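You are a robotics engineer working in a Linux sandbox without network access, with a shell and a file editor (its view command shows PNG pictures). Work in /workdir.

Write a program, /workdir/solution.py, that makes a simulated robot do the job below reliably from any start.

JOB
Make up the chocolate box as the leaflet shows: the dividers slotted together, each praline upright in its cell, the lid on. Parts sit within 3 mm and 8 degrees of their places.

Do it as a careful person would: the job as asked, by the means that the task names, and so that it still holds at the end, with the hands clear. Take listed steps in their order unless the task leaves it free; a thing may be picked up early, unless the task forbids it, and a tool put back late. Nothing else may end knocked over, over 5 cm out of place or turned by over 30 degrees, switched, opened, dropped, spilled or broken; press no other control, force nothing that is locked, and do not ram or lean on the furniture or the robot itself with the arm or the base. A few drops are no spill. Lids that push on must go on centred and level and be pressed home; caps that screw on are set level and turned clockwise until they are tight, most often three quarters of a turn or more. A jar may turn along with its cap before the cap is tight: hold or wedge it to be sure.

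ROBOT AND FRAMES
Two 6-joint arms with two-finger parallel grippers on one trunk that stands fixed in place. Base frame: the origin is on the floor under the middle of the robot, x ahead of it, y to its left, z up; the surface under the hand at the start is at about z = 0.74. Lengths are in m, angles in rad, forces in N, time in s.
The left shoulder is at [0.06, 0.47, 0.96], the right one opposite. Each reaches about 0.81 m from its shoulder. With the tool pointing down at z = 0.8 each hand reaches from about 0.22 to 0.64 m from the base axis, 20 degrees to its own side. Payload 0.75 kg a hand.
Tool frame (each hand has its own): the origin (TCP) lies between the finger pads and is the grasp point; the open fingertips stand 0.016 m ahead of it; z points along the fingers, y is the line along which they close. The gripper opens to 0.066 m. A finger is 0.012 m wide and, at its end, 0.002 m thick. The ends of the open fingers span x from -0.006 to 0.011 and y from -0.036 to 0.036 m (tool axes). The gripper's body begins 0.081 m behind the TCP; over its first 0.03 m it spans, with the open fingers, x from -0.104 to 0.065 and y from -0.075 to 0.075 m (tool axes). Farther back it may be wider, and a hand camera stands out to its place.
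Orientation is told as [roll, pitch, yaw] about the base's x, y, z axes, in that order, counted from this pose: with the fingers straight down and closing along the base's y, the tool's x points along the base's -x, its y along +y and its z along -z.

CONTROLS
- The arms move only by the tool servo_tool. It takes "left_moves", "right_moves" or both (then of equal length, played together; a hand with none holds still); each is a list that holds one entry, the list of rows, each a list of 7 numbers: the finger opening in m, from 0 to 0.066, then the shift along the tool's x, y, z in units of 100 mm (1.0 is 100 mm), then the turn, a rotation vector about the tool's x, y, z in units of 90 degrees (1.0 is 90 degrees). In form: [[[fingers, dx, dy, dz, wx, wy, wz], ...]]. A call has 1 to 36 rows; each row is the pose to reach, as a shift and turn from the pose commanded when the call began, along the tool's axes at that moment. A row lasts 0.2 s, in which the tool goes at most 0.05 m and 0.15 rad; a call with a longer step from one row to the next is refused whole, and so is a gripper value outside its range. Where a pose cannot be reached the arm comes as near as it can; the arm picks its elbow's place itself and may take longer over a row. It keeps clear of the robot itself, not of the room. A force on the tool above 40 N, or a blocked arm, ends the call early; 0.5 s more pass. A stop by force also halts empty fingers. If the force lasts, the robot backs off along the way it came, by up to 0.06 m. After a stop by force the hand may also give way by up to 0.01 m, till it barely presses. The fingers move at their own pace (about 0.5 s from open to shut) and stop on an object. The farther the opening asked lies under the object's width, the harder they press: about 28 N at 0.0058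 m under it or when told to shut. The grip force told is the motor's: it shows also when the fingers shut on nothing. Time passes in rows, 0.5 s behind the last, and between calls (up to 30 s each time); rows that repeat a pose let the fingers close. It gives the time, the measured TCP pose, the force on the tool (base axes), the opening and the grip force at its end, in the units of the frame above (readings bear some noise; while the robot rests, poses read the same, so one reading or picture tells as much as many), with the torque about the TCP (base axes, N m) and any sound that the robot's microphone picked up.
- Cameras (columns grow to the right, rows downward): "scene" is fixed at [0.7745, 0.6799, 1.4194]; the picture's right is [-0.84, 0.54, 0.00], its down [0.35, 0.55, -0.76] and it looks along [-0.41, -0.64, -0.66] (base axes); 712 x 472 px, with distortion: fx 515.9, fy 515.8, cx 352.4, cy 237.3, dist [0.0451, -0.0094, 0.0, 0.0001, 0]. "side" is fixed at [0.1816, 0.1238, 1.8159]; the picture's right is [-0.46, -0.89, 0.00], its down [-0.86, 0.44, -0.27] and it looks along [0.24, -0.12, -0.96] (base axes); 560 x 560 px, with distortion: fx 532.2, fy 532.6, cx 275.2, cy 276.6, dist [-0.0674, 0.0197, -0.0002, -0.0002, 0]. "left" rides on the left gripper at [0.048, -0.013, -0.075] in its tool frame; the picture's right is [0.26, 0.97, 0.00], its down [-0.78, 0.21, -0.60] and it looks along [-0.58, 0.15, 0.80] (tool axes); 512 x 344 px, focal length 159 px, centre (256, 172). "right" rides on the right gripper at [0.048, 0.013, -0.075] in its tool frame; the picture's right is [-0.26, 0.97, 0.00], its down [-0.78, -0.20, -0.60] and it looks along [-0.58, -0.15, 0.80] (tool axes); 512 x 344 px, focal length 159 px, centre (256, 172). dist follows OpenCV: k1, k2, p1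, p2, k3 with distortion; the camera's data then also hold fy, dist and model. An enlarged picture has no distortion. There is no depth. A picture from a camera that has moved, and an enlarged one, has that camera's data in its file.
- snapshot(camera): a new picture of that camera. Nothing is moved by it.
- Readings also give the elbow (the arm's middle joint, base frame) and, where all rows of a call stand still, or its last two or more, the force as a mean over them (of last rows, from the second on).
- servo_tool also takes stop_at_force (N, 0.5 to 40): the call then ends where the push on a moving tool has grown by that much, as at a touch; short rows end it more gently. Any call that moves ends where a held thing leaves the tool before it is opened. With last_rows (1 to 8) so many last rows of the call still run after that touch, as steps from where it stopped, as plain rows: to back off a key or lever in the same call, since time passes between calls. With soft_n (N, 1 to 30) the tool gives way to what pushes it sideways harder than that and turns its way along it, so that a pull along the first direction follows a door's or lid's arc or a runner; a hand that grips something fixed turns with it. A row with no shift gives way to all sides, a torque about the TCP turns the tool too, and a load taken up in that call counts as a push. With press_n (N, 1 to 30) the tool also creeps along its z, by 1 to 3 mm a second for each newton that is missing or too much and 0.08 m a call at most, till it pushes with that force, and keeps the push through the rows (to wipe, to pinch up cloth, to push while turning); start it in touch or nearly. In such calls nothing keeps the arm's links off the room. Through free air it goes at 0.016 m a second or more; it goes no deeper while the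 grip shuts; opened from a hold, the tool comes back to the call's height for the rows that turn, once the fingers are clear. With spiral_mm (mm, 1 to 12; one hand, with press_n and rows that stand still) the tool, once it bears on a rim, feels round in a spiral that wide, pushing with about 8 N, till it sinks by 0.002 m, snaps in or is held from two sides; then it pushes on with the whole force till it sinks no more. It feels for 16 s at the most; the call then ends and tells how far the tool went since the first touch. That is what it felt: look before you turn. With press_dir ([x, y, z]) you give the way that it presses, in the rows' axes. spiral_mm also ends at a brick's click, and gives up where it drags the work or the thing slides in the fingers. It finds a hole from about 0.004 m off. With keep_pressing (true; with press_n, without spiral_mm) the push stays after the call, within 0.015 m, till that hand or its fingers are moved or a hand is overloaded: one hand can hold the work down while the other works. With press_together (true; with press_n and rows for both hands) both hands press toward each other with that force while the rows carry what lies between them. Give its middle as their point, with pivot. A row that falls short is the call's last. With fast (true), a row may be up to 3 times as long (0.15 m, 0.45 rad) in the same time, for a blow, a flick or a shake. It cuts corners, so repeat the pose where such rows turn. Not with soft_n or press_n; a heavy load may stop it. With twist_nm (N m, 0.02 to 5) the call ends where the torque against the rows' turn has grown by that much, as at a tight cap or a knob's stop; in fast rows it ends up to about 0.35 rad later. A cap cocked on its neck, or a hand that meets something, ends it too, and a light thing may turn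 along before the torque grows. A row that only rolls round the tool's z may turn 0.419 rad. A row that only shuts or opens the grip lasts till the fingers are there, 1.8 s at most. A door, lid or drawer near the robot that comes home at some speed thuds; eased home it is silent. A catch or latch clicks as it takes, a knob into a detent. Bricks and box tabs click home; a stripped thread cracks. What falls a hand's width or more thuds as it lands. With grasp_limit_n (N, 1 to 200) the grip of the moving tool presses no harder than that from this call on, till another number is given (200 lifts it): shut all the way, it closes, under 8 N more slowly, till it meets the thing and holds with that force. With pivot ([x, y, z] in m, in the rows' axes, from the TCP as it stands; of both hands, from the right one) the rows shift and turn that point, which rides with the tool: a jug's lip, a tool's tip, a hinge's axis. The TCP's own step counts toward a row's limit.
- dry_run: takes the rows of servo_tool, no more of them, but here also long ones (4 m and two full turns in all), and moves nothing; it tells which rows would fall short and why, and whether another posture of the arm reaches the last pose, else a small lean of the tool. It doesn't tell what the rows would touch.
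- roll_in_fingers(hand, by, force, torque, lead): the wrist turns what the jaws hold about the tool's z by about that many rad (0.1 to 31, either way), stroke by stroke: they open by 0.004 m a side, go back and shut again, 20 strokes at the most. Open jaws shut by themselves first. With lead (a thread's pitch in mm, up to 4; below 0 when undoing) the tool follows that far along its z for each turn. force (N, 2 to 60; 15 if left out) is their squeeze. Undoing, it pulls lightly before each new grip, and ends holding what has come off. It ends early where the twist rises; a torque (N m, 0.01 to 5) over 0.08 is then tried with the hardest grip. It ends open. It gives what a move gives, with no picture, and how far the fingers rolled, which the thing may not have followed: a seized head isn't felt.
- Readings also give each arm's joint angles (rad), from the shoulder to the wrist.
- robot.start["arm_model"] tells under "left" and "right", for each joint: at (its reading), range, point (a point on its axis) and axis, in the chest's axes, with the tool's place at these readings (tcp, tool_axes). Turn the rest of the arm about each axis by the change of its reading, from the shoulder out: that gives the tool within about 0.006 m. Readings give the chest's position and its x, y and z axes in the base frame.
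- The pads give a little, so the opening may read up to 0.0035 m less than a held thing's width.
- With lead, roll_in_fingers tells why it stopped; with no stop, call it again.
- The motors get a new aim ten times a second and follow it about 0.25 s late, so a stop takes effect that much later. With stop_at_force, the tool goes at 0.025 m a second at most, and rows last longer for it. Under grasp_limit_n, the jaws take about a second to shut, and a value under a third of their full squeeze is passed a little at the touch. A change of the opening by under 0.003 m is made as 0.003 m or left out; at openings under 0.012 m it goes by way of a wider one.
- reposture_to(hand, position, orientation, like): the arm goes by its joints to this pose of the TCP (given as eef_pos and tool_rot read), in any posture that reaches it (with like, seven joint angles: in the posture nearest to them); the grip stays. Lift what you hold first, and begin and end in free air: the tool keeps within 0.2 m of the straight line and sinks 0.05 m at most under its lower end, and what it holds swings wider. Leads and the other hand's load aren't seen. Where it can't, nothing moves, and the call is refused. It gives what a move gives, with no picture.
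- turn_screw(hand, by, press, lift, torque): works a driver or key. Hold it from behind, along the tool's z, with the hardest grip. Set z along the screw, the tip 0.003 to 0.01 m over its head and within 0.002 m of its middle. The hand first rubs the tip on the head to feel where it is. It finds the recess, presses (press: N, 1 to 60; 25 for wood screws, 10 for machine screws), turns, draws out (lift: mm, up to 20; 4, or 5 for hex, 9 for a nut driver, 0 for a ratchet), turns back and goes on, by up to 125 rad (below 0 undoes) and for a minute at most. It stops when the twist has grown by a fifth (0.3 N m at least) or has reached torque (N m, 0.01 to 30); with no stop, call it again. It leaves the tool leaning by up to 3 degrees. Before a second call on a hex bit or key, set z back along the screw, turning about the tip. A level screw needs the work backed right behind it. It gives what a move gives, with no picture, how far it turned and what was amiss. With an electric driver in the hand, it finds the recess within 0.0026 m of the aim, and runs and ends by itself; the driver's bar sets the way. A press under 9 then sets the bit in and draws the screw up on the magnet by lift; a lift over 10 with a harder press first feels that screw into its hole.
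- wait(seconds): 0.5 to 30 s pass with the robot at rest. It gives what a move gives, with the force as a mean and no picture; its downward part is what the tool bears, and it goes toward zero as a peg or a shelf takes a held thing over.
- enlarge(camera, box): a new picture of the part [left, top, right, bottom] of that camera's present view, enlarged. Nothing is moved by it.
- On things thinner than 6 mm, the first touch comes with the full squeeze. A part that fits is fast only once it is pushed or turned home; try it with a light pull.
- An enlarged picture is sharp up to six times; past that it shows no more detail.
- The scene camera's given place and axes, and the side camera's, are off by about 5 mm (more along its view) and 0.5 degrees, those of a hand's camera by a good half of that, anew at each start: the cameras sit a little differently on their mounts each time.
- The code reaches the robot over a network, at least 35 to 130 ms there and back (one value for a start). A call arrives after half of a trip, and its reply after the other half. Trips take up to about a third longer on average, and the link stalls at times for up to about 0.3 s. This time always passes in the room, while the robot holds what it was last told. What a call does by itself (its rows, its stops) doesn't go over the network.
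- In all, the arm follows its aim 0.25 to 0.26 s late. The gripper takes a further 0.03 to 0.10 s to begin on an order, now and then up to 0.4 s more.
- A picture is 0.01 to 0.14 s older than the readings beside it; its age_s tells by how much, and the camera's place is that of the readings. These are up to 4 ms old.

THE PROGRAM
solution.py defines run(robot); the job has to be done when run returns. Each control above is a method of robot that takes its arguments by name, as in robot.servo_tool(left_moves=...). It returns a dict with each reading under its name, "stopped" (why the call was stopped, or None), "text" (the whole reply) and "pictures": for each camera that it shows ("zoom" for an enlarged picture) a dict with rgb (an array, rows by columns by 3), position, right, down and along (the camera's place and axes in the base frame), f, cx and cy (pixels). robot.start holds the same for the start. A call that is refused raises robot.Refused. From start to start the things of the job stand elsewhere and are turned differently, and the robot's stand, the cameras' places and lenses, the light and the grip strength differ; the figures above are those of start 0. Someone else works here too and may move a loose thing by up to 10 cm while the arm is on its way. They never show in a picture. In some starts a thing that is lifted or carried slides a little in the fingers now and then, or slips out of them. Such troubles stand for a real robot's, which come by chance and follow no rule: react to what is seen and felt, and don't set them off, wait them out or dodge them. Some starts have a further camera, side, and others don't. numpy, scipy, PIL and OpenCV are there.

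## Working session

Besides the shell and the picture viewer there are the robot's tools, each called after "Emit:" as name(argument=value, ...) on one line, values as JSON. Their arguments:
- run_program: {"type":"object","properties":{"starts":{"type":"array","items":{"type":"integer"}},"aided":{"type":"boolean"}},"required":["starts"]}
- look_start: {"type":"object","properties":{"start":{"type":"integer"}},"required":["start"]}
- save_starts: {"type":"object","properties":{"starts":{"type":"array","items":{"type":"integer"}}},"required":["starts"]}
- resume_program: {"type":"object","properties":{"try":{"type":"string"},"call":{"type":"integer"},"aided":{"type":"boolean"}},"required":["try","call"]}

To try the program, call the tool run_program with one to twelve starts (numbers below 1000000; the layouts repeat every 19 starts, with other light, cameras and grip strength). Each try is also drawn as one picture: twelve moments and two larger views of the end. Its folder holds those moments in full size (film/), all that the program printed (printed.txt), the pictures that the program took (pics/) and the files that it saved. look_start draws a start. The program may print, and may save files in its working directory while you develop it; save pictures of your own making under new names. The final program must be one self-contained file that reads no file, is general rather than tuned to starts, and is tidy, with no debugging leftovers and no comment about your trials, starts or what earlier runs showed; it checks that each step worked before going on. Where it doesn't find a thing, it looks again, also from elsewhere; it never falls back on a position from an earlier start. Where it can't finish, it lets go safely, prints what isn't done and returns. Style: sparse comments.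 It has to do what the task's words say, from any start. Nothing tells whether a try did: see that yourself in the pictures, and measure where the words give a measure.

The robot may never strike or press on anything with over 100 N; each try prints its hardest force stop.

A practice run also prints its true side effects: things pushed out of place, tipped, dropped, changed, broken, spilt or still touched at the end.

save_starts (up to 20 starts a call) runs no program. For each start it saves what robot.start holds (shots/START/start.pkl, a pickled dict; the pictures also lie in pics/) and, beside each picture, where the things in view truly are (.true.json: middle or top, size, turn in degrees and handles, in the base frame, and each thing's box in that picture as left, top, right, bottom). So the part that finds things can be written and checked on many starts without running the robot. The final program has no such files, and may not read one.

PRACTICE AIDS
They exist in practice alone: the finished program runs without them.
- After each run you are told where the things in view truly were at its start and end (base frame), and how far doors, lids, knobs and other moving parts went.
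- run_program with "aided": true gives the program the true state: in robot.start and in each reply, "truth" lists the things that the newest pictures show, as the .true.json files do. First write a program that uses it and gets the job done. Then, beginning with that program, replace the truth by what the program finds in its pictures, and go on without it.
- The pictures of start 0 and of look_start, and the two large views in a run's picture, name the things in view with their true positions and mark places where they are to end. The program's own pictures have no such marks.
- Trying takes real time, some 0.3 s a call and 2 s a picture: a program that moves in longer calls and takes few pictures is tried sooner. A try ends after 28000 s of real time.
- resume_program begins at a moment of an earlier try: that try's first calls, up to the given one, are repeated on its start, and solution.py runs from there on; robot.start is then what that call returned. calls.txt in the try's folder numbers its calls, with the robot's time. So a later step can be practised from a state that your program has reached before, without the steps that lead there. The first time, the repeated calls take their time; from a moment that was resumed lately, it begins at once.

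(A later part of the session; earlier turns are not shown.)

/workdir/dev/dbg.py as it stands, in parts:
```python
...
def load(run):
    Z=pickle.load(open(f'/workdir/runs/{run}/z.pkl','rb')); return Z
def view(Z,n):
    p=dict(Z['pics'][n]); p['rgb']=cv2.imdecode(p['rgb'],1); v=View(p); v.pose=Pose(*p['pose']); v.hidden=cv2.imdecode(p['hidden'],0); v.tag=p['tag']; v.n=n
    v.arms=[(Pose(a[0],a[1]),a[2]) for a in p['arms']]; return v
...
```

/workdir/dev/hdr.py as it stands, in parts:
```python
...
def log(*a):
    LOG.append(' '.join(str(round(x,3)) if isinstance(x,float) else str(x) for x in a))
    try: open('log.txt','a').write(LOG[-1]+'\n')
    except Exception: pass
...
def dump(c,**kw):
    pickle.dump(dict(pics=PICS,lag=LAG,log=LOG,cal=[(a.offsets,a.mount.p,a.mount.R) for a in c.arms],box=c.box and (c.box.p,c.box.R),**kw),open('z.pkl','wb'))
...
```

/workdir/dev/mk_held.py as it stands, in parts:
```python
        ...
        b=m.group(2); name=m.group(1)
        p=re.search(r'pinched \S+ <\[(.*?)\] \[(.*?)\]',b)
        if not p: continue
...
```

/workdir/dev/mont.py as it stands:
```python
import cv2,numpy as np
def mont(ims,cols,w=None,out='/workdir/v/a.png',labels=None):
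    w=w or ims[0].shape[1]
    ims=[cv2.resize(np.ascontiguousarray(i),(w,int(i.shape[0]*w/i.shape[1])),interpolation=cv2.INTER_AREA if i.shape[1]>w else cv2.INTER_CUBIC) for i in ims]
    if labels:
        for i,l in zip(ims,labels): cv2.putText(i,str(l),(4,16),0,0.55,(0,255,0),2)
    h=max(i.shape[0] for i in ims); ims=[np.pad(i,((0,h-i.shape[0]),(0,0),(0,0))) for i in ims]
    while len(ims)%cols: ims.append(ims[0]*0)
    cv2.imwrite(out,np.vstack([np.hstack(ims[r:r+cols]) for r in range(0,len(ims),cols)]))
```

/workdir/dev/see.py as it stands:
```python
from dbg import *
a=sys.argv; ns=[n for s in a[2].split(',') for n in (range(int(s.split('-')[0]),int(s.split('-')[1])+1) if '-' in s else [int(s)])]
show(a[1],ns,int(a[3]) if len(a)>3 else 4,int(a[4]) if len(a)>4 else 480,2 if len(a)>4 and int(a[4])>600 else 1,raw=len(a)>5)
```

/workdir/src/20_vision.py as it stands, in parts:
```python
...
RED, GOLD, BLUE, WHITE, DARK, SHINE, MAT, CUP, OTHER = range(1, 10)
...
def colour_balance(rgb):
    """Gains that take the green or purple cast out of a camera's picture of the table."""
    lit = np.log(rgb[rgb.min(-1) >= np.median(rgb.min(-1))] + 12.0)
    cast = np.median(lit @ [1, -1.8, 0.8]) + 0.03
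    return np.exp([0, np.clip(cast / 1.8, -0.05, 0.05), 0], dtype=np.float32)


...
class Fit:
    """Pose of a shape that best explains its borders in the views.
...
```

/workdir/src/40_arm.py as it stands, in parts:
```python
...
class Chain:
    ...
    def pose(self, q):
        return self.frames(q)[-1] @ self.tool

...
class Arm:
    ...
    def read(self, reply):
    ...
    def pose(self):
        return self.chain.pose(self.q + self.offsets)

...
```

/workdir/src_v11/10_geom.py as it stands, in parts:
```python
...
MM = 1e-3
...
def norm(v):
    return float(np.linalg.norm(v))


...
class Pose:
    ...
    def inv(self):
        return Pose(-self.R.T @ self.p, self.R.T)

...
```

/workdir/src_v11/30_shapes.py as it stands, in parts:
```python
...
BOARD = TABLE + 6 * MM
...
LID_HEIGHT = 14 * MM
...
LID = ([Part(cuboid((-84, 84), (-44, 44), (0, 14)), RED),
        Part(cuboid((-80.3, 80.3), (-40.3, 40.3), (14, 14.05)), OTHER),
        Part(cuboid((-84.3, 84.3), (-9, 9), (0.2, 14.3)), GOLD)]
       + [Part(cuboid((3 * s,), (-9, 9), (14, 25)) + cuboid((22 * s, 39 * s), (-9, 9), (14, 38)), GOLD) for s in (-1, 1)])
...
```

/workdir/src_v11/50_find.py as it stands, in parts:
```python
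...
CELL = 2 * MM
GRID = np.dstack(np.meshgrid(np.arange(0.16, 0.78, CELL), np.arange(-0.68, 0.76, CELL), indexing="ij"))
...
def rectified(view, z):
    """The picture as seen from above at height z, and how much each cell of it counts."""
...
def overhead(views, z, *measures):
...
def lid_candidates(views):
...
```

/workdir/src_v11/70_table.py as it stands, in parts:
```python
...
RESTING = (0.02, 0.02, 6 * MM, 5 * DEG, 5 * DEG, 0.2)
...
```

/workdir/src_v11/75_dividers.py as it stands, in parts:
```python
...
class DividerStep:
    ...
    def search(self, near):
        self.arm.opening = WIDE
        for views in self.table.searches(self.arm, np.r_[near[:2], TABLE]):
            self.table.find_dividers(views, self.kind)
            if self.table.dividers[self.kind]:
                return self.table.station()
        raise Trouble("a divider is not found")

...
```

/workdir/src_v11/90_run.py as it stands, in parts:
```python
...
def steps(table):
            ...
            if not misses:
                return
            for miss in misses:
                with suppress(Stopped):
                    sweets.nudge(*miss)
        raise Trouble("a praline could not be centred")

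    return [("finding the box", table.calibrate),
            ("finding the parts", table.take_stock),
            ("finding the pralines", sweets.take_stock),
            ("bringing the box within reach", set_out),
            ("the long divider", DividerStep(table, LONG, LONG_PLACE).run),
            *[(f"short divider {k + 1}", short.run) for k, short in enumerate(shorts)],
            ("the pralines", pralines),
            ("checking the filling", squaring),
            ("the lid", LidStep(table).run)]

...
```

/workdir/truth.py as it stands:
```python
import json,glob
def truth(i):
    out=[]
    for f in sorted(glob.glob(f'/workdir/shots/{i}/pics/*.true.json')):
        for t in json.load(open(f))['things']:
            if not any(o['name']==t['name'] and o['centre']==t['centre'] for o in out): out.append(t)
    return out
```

View /workdir/runs/045_start197/film.png

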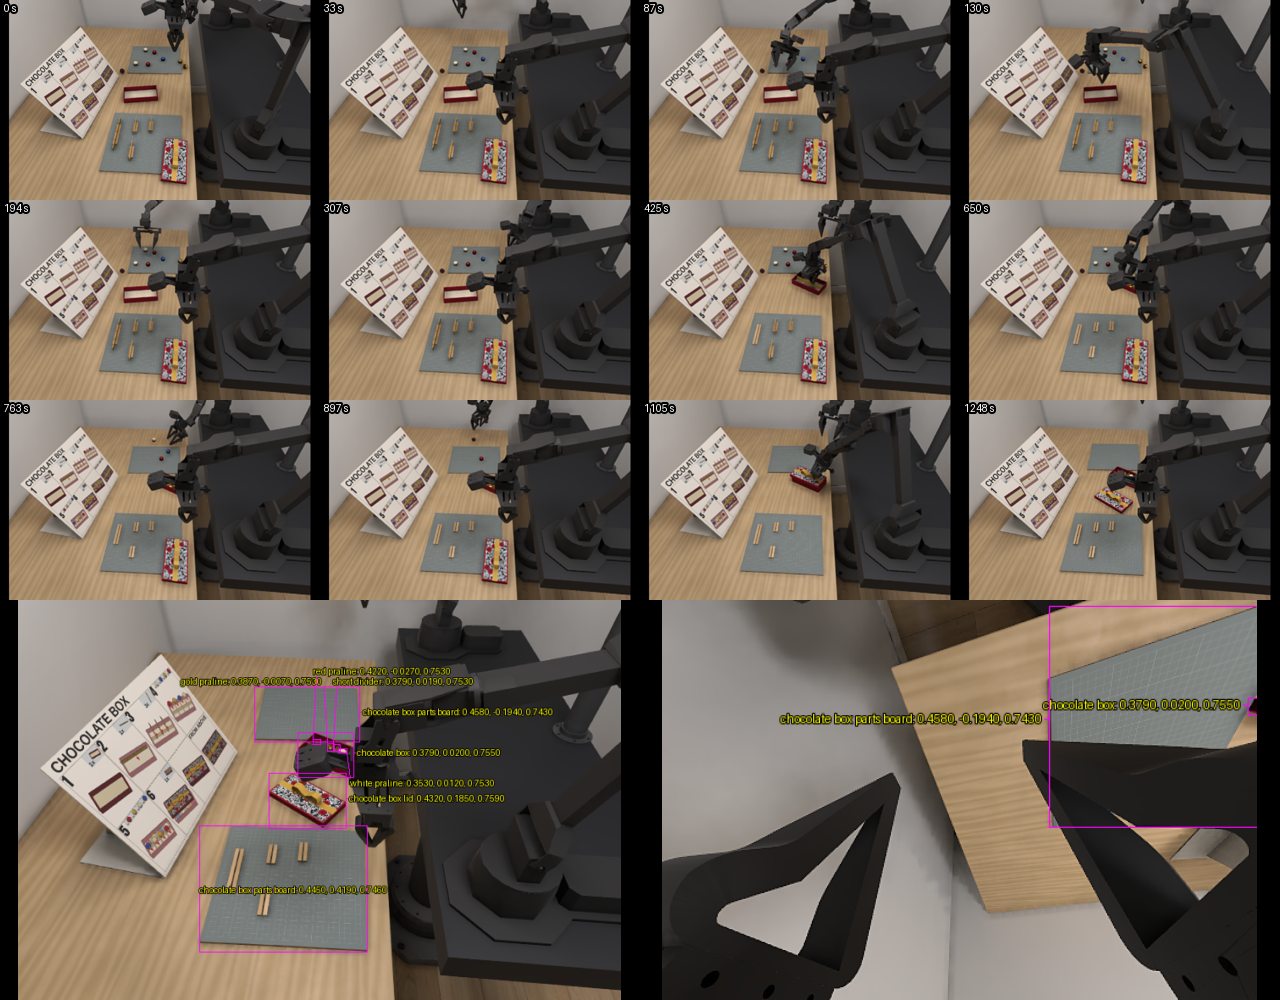

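```bash
cd /workdir/dev; python3 see.py 045_start197 240,241,242,244,246,250 3 640; grep -h -A2 '^close left' ../runs/04[0-5]_*/log.txt | grep -B1 -A1 '^print' | grep close | awk '{print $(NF-1)}' | sort -n | uniq -c | head -20
```

```text
      1 0.49
      1 0.5
      1 0.51
      3 0.53
      1 0.87
      5 0.88
      4 0.89
     11 0.9
     20 0.91
     19 0.92
     12 0.93
      4 0.94
```

View /workdir/v/a.png

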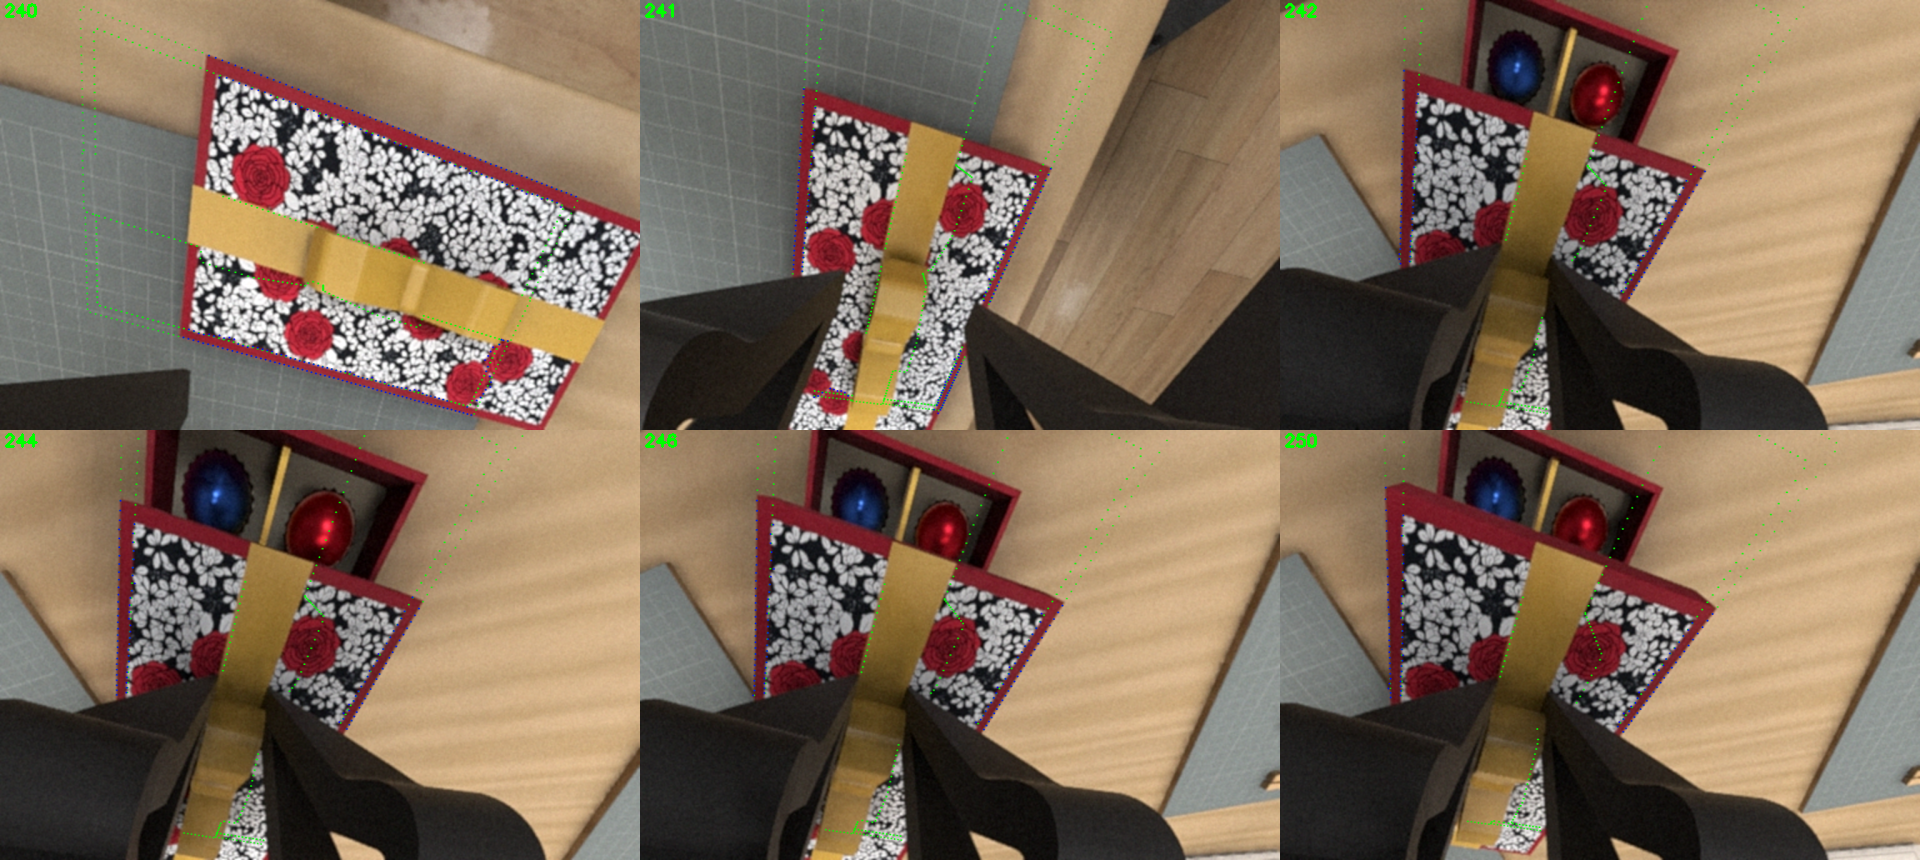

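```bash
cd /workdir/dev; cat > t_lid2.py <<'E'
import re,glob,numpy as np
S={'find':[],'fetch':[],'held':[],'inspect':[]}
for f in sorted(glob.glob('/workdir/runs/0[34]*/log.txt')):
    r=f.split('/')[-2]
    if int(r[:3])<35: continue
    t=open(f).read(); 
    if 'STEP the lid' not in t: continue
    L=t[t.index('STEP the lid'):].splitlines()
    for i,l in enumerate(L):
        if l.startswith('close left'):
            sh=float(l.split()[-2]); nxt=L[i+1:i+4]; prev=L[i-1]
            k='find' if nxt[0].startswith('print') else 'fetch' if prev.startswith('print') else 'inspect' if nxt[0].startswith('LID') else 'held' if len(nxt)>1 and nxt[1].startswith('  held') else None
            if k: S[k].append((sh,r,l.split()[2]))
            elif sh<.8: print('other',r,l)
for k,v in S.items():
    v=[x for x in v if x[1]!='045_start197']
    print(k,len(v),np.percentile([x[0] for x in v],[0,5,25,50,100]),sorted(v)[:7])
E
python3 t_lid2.py; grep '^stock' ../runs/045_start197/log.txt | cut -c1-120; python3 see.py 045_start197 239 1 900 raw
```

```text
find 46 [0.53   0.8725 0.9    0.91   0.94  ] [(0.53, '040_start148', '195'), (0.53, '043_start186', '192'), (0.87, '043_start193', '186'), (0.88, '039_start16', '68'), (0.88, '042_start191', '172'), (0.88, '042_start210', '188'), (0.88, '045_start199', '172')]
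fetch 46 [0.49   0.8825 0.9    0.91   0.94  ] [(0.49, '040_start148', '196'), (0.5, '043_start186', '193'), (0.88, '043_start184', '180'), (0.89, '045_start202', '195'), (0.89, '045_start204', '189'), (0.9, '039_start8', '69'), (0.9, '040_start151', '183')]
held 146 [0.83 0.87 0.9  0.92 0.96] [(0.83, '043_start186', '198'), (0.83, '043_start188', '187'), (0.84, '042_start172', '181'), (0.84, '043_start182', '185'), (0.84, '043_start188', '185'), (0.87, '035_start128', '188'), (0.87, '039_start5', '72')]
inspect 71 [0.   0.   0.   0.87 0.94] [(0.0, '035_start123', '187'), (0.0, '035_start124', '209'), (0.0, '035_start126', '194'), (0.0, '035_start127', '192'), (0.0, '035_start128', '193'), (0.0, '035_start129', '189'), (0.0, '035_start130', '187')]
stock 0.25 <[326.5 502.1 746.8] [-4.  -1.9 87.5]> [[<[563.3 396.6 746.1] [ 0.  -0.  90.7]>], [<[427.6 352.2 746.3] [ 0. 
```

View /workdir/v/a.png

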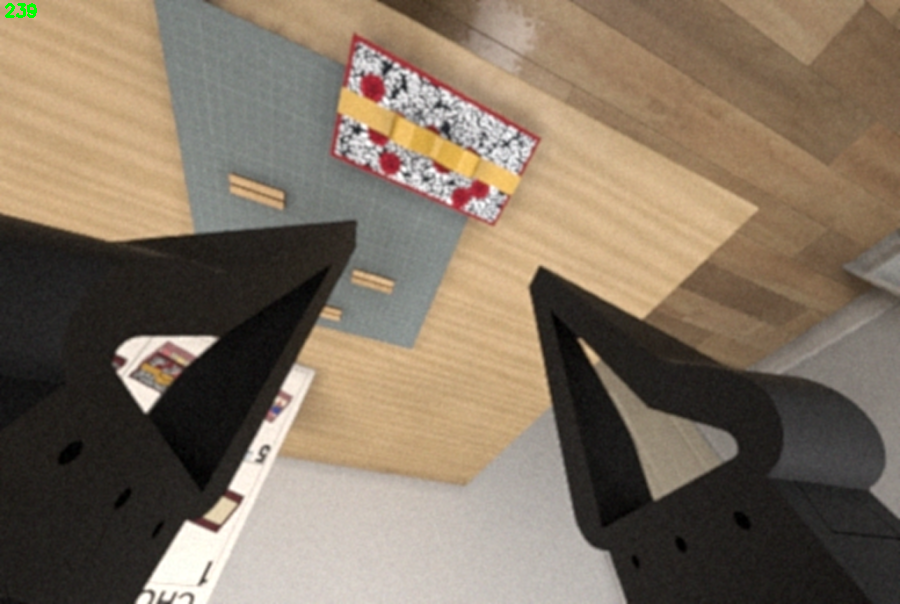

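```bash
cd /workdir/dev; cat > mk_lid.py <<'E'
from dbg import *
import re,os
out=[]
for f in sorted(glob.glob('/workdir/runs/0[34]*/log.txt')):
    r=f.split('/')[-2]; t=open(f).read()
    if int(r[:3])<33 or 'STEP the lid' not in t or not os.path.exists(f[:-7]+'z.pkl'): continue
    L=t[t.index('STEP the lid'):].splitlines(); Z=None
    F=[l for i,l in enumerate(L[:-1]) if l.startswith('close left') and L[i+1].startswith('print')]
    if not F: continue
    Z=load(r); n=int(F[0].split()[2]); last=F[-1]
    p=np.array(re.search(r'<\[(.*?)\]',last)[1].split(),float)*1e-3
    if r=='045_start197': p=np.array([.323,.502,.746])
    k=max(i for i in range(n) if Z['pics'][i]['f']<170)
    own=[i for i,q in enumerate(Z['pics']) if q['tag']==('finding the parts','left')]
    out.append(dict(run=r,wide=k,close=n,p=p,own=own,pics={i:Z['pics'][i] for i in [k,n]+own}))
pickle.dump(out,open('lid.pkl','wb')); print(len(out))
E
python3 mk_lid.py; cat > t_lid3.py <<'E'
from dbg import *
import multiprocessing as mp
D=pickle.load(open('lid.pkl','rb'))
def job(e):
    v=view(dict(pics=e['pics']),e['wide']); v.rgb*=colour_balance(v.rgb)
    C=lid_candidates([v]); 
    if not C: return e['run'],None
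    c=min(C,key=lambda c:norm(c.p-e['p'])); res=[]
    for x in (-36,-24,-12,0,12,24,36):
        f=Fit([v],LID,c@Pose([x*MM,0,0]),[RED],RESTING,(8,5,3,2),4*MM); res.append((round(norm((f.pose.p-e['p'])[:2])*1e3),round(f.share,2),f.count))
    return e['run'],((c.inv@e['p'])*1e3).round(),len(C),res
with mp.Pool(2) as p:
    for r in p.map(job,D): print(*r)
E
OMP_NUM_THREADS=1 python3 t_lid3.py | cut -c1-220
```

```text
44
039_start11 [1. 1. 1.] 2 [(38, 0.44, 103), (22, 0.49, 114), (0, 0.77, 180), (0, 0.74, 175), (12, 0.51, 119), (27, 0.48, 112), (27, 0.48, 112)]
039_start16 [-2.  0.  1.] 2 [(41, 0.6, 110), (28, 0.57, 114), (9, 0.49, 91), (0, 0.75, 174), (15, 0.52, 123), (22, 0.51, 119), (36, 0.42, 99)]
039_start2 [-1. -1.  1.] 2 [(40, 0.45, 98), (21, 0.45, 101), (15, 0.47, 109), (1, 0.63, 149), (14, 0.49, 114), (28, 0.46, 107), (41, 0.45, 102)]
039_start5 [ 1. -0.  1.] 2 [(42, 0.57, 97), (29, 0.58, 105), (13, 0.56, 111), (1, 0.66, 155), (1, 0.64, 150), (22, 0.4, 93), (34, 0.37, 80)]
039_start7 [ 0. -1.  0.] 2 [(37, 0.44, 102), (22, 0.5, 117), (1, 0.73, 171), (1, 0.74, 173), (13, 0.5, 118), (28, 0.5, 117), (41, 0.42, 98)]
039_start8 [-3.  1.  1.] 2 [(36, 0.38, 63), (22, 0.42, 75), (1, 0.71, 167), (1, 0.75, 176), (11, 0.44, 85), (28, 0.45, 111), (40, 0.34, 65)]
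040_start147 [-1. -0.  3.] 2 [(37, 0.37, 87), (23, 0.38, 88), (1, 0.49, 115), (1, 0.49, 114), (13, 0.4, 93), (27, 0.36, 84), (40, 0.3, 70)]
040_start148 [-1. -0.  2.] 2 [(41, 0.31, 74), (27, 0.34, 79), (13, 0.35, 81), (1, 0.47, 111), (11, 0.23, 44), (23, 0.23, 44), (38, 0.19, 37)]
040_start149 [ 1. -0.  1.] 2 [(42, 0.6, 109), (29, 0.61, 121), (13, 0.6, 129), (2, 0.81, 188), (1, 0.81, 186), (22, 0.5, 116), (34, 0.45, 105)]
040_start150 [-1. -2.  2.] 2 [(34, 0.33, 74), (20, 0.34, 80), (1, 0.47, 115), (0, 0.5, 123), (13, 0.33, 81), (28, 0.32, 78), (41, 0.27, 66)]
040_start151 [1. 0. 2.] 2 [(42, 0.46, 108), (28, 0.53, 123), (1, 0.8, 188), (1, 0.82, 191), (1, 0.82, 192), (21, 0.5, 117), (34, 0.43, 100)]
040_start152 [-1.  0.  2.] 2 [(40, 0.47, 109), (27, 0.49, 116), (12, 0.53, 124), (0, 0.79, 186), (22, 0.49, 114), (22, 0.48, 113), (37, 0.44, 104)]
040_start153 [-0. -0.  0.] 2 [(41, 0.48, 112), (27, 0.53, 124), (12, 0.54, 127), (0, 0.73, 172), (0, 0.74, 175), (23, 0.47, 110), (38, 0.41, 96)]
040_start154 [-1.  0.  0.] 2 [(37, 0.49, 107), (22, 0.51, 117), (0, 0.79, 187), (0, 0.79, 186), (12, 0.54, 126), (28, 0.53, 119), (41, 0.51, 109)]
040_start157 [1. 0. 1.] 2 [(41, 0.64, 109), (27, 0.65, 118), (13, 0.62, 125), (1, 0.76, 179), (1, 0.76, 177), (23, 0.47, 109), (36, 0.41, 97)]
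040_start158 [-30.   7.  12.] 2 [(9, 0.22, 37), (7, 0.32, 57), (8, 0.31, 56), (36, 0.23, 45), (38, 0.23, 45), (52, 0.19, 36), (68, 0.17, 31)]
040_start160 [1. 1. 1.] 2 [(38, 0.41, 97), (22, 0.46, 109), (22, 0.48, 112), (1, 0.74, 173), (1, 0.74, 173), (28, 0.44, 103), (28, 0.47, 115)]
040_start168 [1. 0. 1.] 1 [(40, 0.33, 63), (28, 0.32, 65), (12, 0.3, 66), (0, 0.41, 97), (10, 0.25, 59), (23, 0.19, 45), (35, 0.18, 42)]
042_start172 [-1. -0.  2.] 2 [(38, 0.31, 67), (26, 0.32, 73), (14, 0.32, 76), (1, 0.46, 113), (9, 0.31, 76), (28, 0.27, 67), (37, 0.27, 66)]
042_start191 [-2.  1.  1.] 2 [(41, 0.48, 113), (26, 0.52, 121), (0, 0.8, 188), (0, 0.8, 187), (22, 0.5, 117), (22, 0.51, 120), (36, 0.45, 106)]
042_start210 [-0. -0.  1.] 2 [(40, 0.47, 111), (27, 0.49, 116), (11, 0.53, 130), (1, 0.77, 181), (1, 0.79, 186), (23, 0.47, 112), (37, 0.34, 65)]
043_start181 [-1.  0.  1.] 2 [(37, 0.44, 103), (23, 0.42, 81), (1, 0.66, 128), (1, 0.67, 130), (13, 0.52, 122), (28, 0.36, 73), (41, 0.42, 98)]
043_start182 [-0. -0.  1.] 2 [(37, 0.32, 77), (24, 0.33, 81), (23, 0.32, 79), (1, 0.42, 103), (12, 0.35, 86), (25, 0.34, 82), (39, 0.29, 70)]
043_start184 [-2.  0.  0.] 2 [(36, 0.46, 100), (20, 0.47, 109), (0, 0.71, 137), (1, 0.74, 174), (11, 0.46, 112), (26, 0.46, 109), (38, 0.42, 96)]
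043_start185 [-1.  1.  2.] 2 [(37, 0.41, 101), (23, 0.45, 110), (0, 0.68, 166), (0, 0.69, 169), (12, 0.49, 119), (28, 0.44, 108), (40, 0.39, 96)]
043_start186 [ 111. -288.    2.] 2 [(325, 0.15, 17), (325, 0.14, 12), (322, 0.41, 37), (316, 0.35, 28), (313, 0.35, 24), (311, 0.35, 23), (309, 0.34, 19)]
043_start187 [-1. -0.  1.] 1 [(40, 0.3, 58), (28, 0.32, 66), (15, 0.3, 67), (1, 0.41, 96), (20, 0.2, 46), (22, 0.18, 41), (37, 0.18, 40)]
043_start188 [ 2. -1.  2.] 2 [(38, 0.3, 71), (25, 0.31, 76), (18, 0.31, 77), (1, 0.44, 108), (1, 0.46, 109), (23, 0.33, 80), (39, 0.29, 71)]
043_start189 [-0.  1.  2.] 2 [(41, 0.45, 106), (26, 0.5, 119), (1, 0.75, 145), (1, 0.75, 146), (21, 0.48, 114), (21, 0.47, 112), (34, 0.38, 73)]
043_start190 [ 0. -1.  1.] 2 [(41, 0.45, 107), (27, 0.51, 120), (12, 0.52, 123), (1, 0.76, 179), (1, 0.76, 179), (23, 0.48, 113), (36, 0.44, 103)]
043_start192 [-0. -2.  1.] 2 [(41, 0.46, 102), (22, 0.5, 114), (22, 0.53, 122), (0, 0.77, 180), (0, 0.76, 179), (28, 0.5, 117), (40, 0.48, 110)]
043_start193 [1. 1. 2.] 2 [(40, 0.47, 111), (27, 0.51, 120), (12, 0.54, 127), (0, 0.81, 190), (1, 0.82, 194), (22, 0.53, 123), (35, 0.49, 114)]
045_start183 [-2. -1.  1.] 2 [(40, 0.48, 113), (27, 0.55, 128), (1, 0.8, 187), (1, 0.78, 183), (13, 0.57, 134), (23, 0.5, 118), (37, 0.48, 112)]
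045_start194 [ 1. -1.  2.] 2 [(38, 0.47, 103), (28, 0.51, 116), (11, 0.49, 115), (1, 0.75, 176), (1, 0.74, 174), (35, 0.52, 107), (37, 0.53, 109)]
045_start195 [-2.  1.  1.] 2 [(41, 0.66, 109), (28, 0.65, 116), (4, 0.58, 138), (0, 0.73, 172), (11, 0.52, 122), (23, 0.49, 116), (37, 0.4, 94)]
045_start196 [1. 0. 2.] 2 [(38, 0.36, 85), (22, 0.43, 100), (0, 0.65, 153), (0, 0.66, 155), (0, 0.64, 152), (27, 0.4, 94), (40, 0.36, 86)]
045_start197 [-28.   1.   0.] 2 [(1, 0.52, 121), (1, 0.52, 121), (13, 0.37, 87), (27, 0.35, 81), (40, 0.29, 69), (55, 0.25, 58), (60, 0.23, 54)]
045_start198 [0. 0. 2.] 2 [(37, 0.39, 89), (22, 0.43, 99), (22, 0.43, 100), (1, 0.61, 142), (14, 0.45, 106), (28, 0.42, 99), (41, 0.37, 86)]
045_start199 [4. 0. 2.] 2 [(40, 0.53, 111), (27, 0.55, 120), (15, 0.55, 126), (0, 0.85, 197), (0, 0.84, 196), (23, 0.53, 123), (36, 0.5, 117)]
045_start200 [ 0. -1.  1.] 2 [(37, 0.26, 50), (22, 0.25, 48), (22, 0.24, 47), (1, 0.5, 117), (13, 0.37, 87), (28, 0.23, 44), (31, 0.3, 67)]
045_start201 [-1.  0.  1.] 2 [(35, 0.44, 103), (22, 0.47, 111), (0, 0.77, 180), (0, 0.75, 175), (12, 0.49, 115), (27, 0.46, 109), (40, 0.41, 96)]
045_start202 [ 0. -1.  1.] 2 [(41, 0.45, 106), (27, 0.5, 117), (11, 0.53, 125), (0, 0.78, 183), (0, 0.79, 186), (22, 0.52, 121), (36, 0.45, 106)]
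045_start203 [-1.  1.  1.] 2 [(37, 0.5, 100), (22, 0.5, 109), (1, 0.75, 176), (1, 0.75, 175), (12, 0.49, 114), (27, 0.44, 104), (40, 0.41, 95)]
045_start204 [-0.  2.  2.] 2 [(36, 0.42, 103), (22, 0.48, 116), (0, 0.73, 178), (0, 0.73, 179), (9, 0.51, 124), (27, 0.45, 111), (40, 0.42, 102)]
```

```bash
cd /workdir/dev; cat > t_lid4.py <<'E'
from dbg import *
D={e['run']:e for e in pickle.load(open('lid.pkl','rb'))}
ims=[]
for r in ('045_start197','040_start158','043_start186','040_start168','045_start199'):
    e=D[r]; v=view(dict(pics=e['pics']),e['wide']); v.rgb*=colour_balance(v.rgb)
    i,j=np.round((e['p'][:2]-GRID[0,0])/CELL).astype(int); sl=np.s_[max(i-60,0):max(i-60,0)+120,j-70:j+70]
    rgb,w=rectified(v,BOARD+LID_HEIGHT); red,gold=overhead([v],BOARD+LID_HEIGHT,RED,GOLD)
    print(r,e['p'],lid_candidates([v]))
    ims+=[np.clip(v.rgb[...,::-1],0,255).astype(np.uint8)]+[cv2.resize(x,(512,344)) for x in (np.clip(rgb[sl][...,::-1],0,255).astype(np.uint8),np.dstack([0*red[sl],gold[sl]*255,red[sl]*255]).astype(np.uint8))]
mont(ims,3,w=420)
E
python3 t_lid4.py; awk '/STEP the lid/{p=1} p' ../runs/043_start186/log.txt | head -12 | cut -c1-150;  awk '/STEP the lid/{p=1} p' ../runs/040_start158/log.txt | head -12 | cut -c1-150
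```

```text
045_start197 [0.32 0.5  0.75] [<[322. 464. 746.] [ 0.  0. 90.]>, <[324. 530. 746.] [ 0.  0. 90.]>]
040_start158 [0.4  0.08 0.76] [<[388. 384. 746.] [ 0.  0. 90.]>, <[380.  98. 746.] [  0.   0. 150.]>]
043_start186 [0.35 0.44 0.75] [<[356. 110. 746.] [  0.   0. 155.]>, <[302. 138. 746.] [  0.   0. 150.]>]
040_start168 [0.38 0.47 0.75] [<[378. 474. 746.] [ 0.  0. 45.]>]
045_start199 [0.34 0.33 0.75] [<[336. 322. 746.] [ 0.  0. 90.]>, <[336. 262. 746.] [ 0.  0. 90.]>]
STEP the lid 818.1
close left 189 <[351.8 105.7 740. ] [ -0.2   0.2 -22.5]> 0.95 343
  watch 190 <[352.1 106.  740.3] [ -0.3  -0.1 -22.6]> 0.92 313
close left 192 <[355.2 103.3 744.8] [  0.2  -0.2 157.5]> 0.53 199
print [14, 111]
close left 193 <[357.8 104.8 748.2] [  0.2   0.8 -22.2]> 0.5 141
close left 196 <[350.1 442.5 747.6] [-0.4 -0.5 90.4]> 0.93 432
print [0, 86]
close left 197 <[350.4 442.2 747.5] [  0.1   0.  -89.6]> 0.94 268
     trim 0 True [ 0.2 -0.5  0.2  0. ] [ 0.2 -0.5  0.2] [ 0.2 -0.5  0.2]
lid gripped 0.018 20.5 <[-0.6  0.2 31.8] [  0.1 179.9  -0. ]> 0 [  6.17  14.87 133.9   -1.27  30.62 -81.6 ]
close left 198 <[352.6 105.8 812.2] [ -0.8   0.4 -22.7]> 0.83 144
STEP the lid 791.5
close left 185 <[398.4  86.6 739. ] [  0.1  -0.  -30. ]> 0.93 330
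  watch 186 <[398.6  86.8 740.4] [ -0.   -0.  -30.1]> 0.92 312
close left 188 <[388.2 385.1 747.4] [-0.2  0.1 91.3]> 0.91 399
print [87, 0]
close left 189 <[388.2 385.3 747.5] [-0.3  0.1 91.4]> 0.91 244
     trim 0 True [0.2 0.2 0.1 0.2] [0.2 0.2 0.1] [0.2 0.2 0.1]
lid gripped 0.018 28.8 <[-0.1 -0.2 31.9] [  -0.3 -179.9   -0.1]> 0 [ 15.33  20.35 123.4    0.5   32.07 107.45]
close left 190 <[400.5  85.6 814.9] [ -0.6  -0.2 -30.1]> 0.92 153
  watch 191 <[398.7  86.7 740.9] [  0.4   0.  -29.9]> 0.86 225
  held <[-2.   0.2 31.5] [  0.  179.8   0.8]>
close left 192 <[397.1  94.  784.1] [ -6.   -1.5 -29.6]> 0.93 155
```

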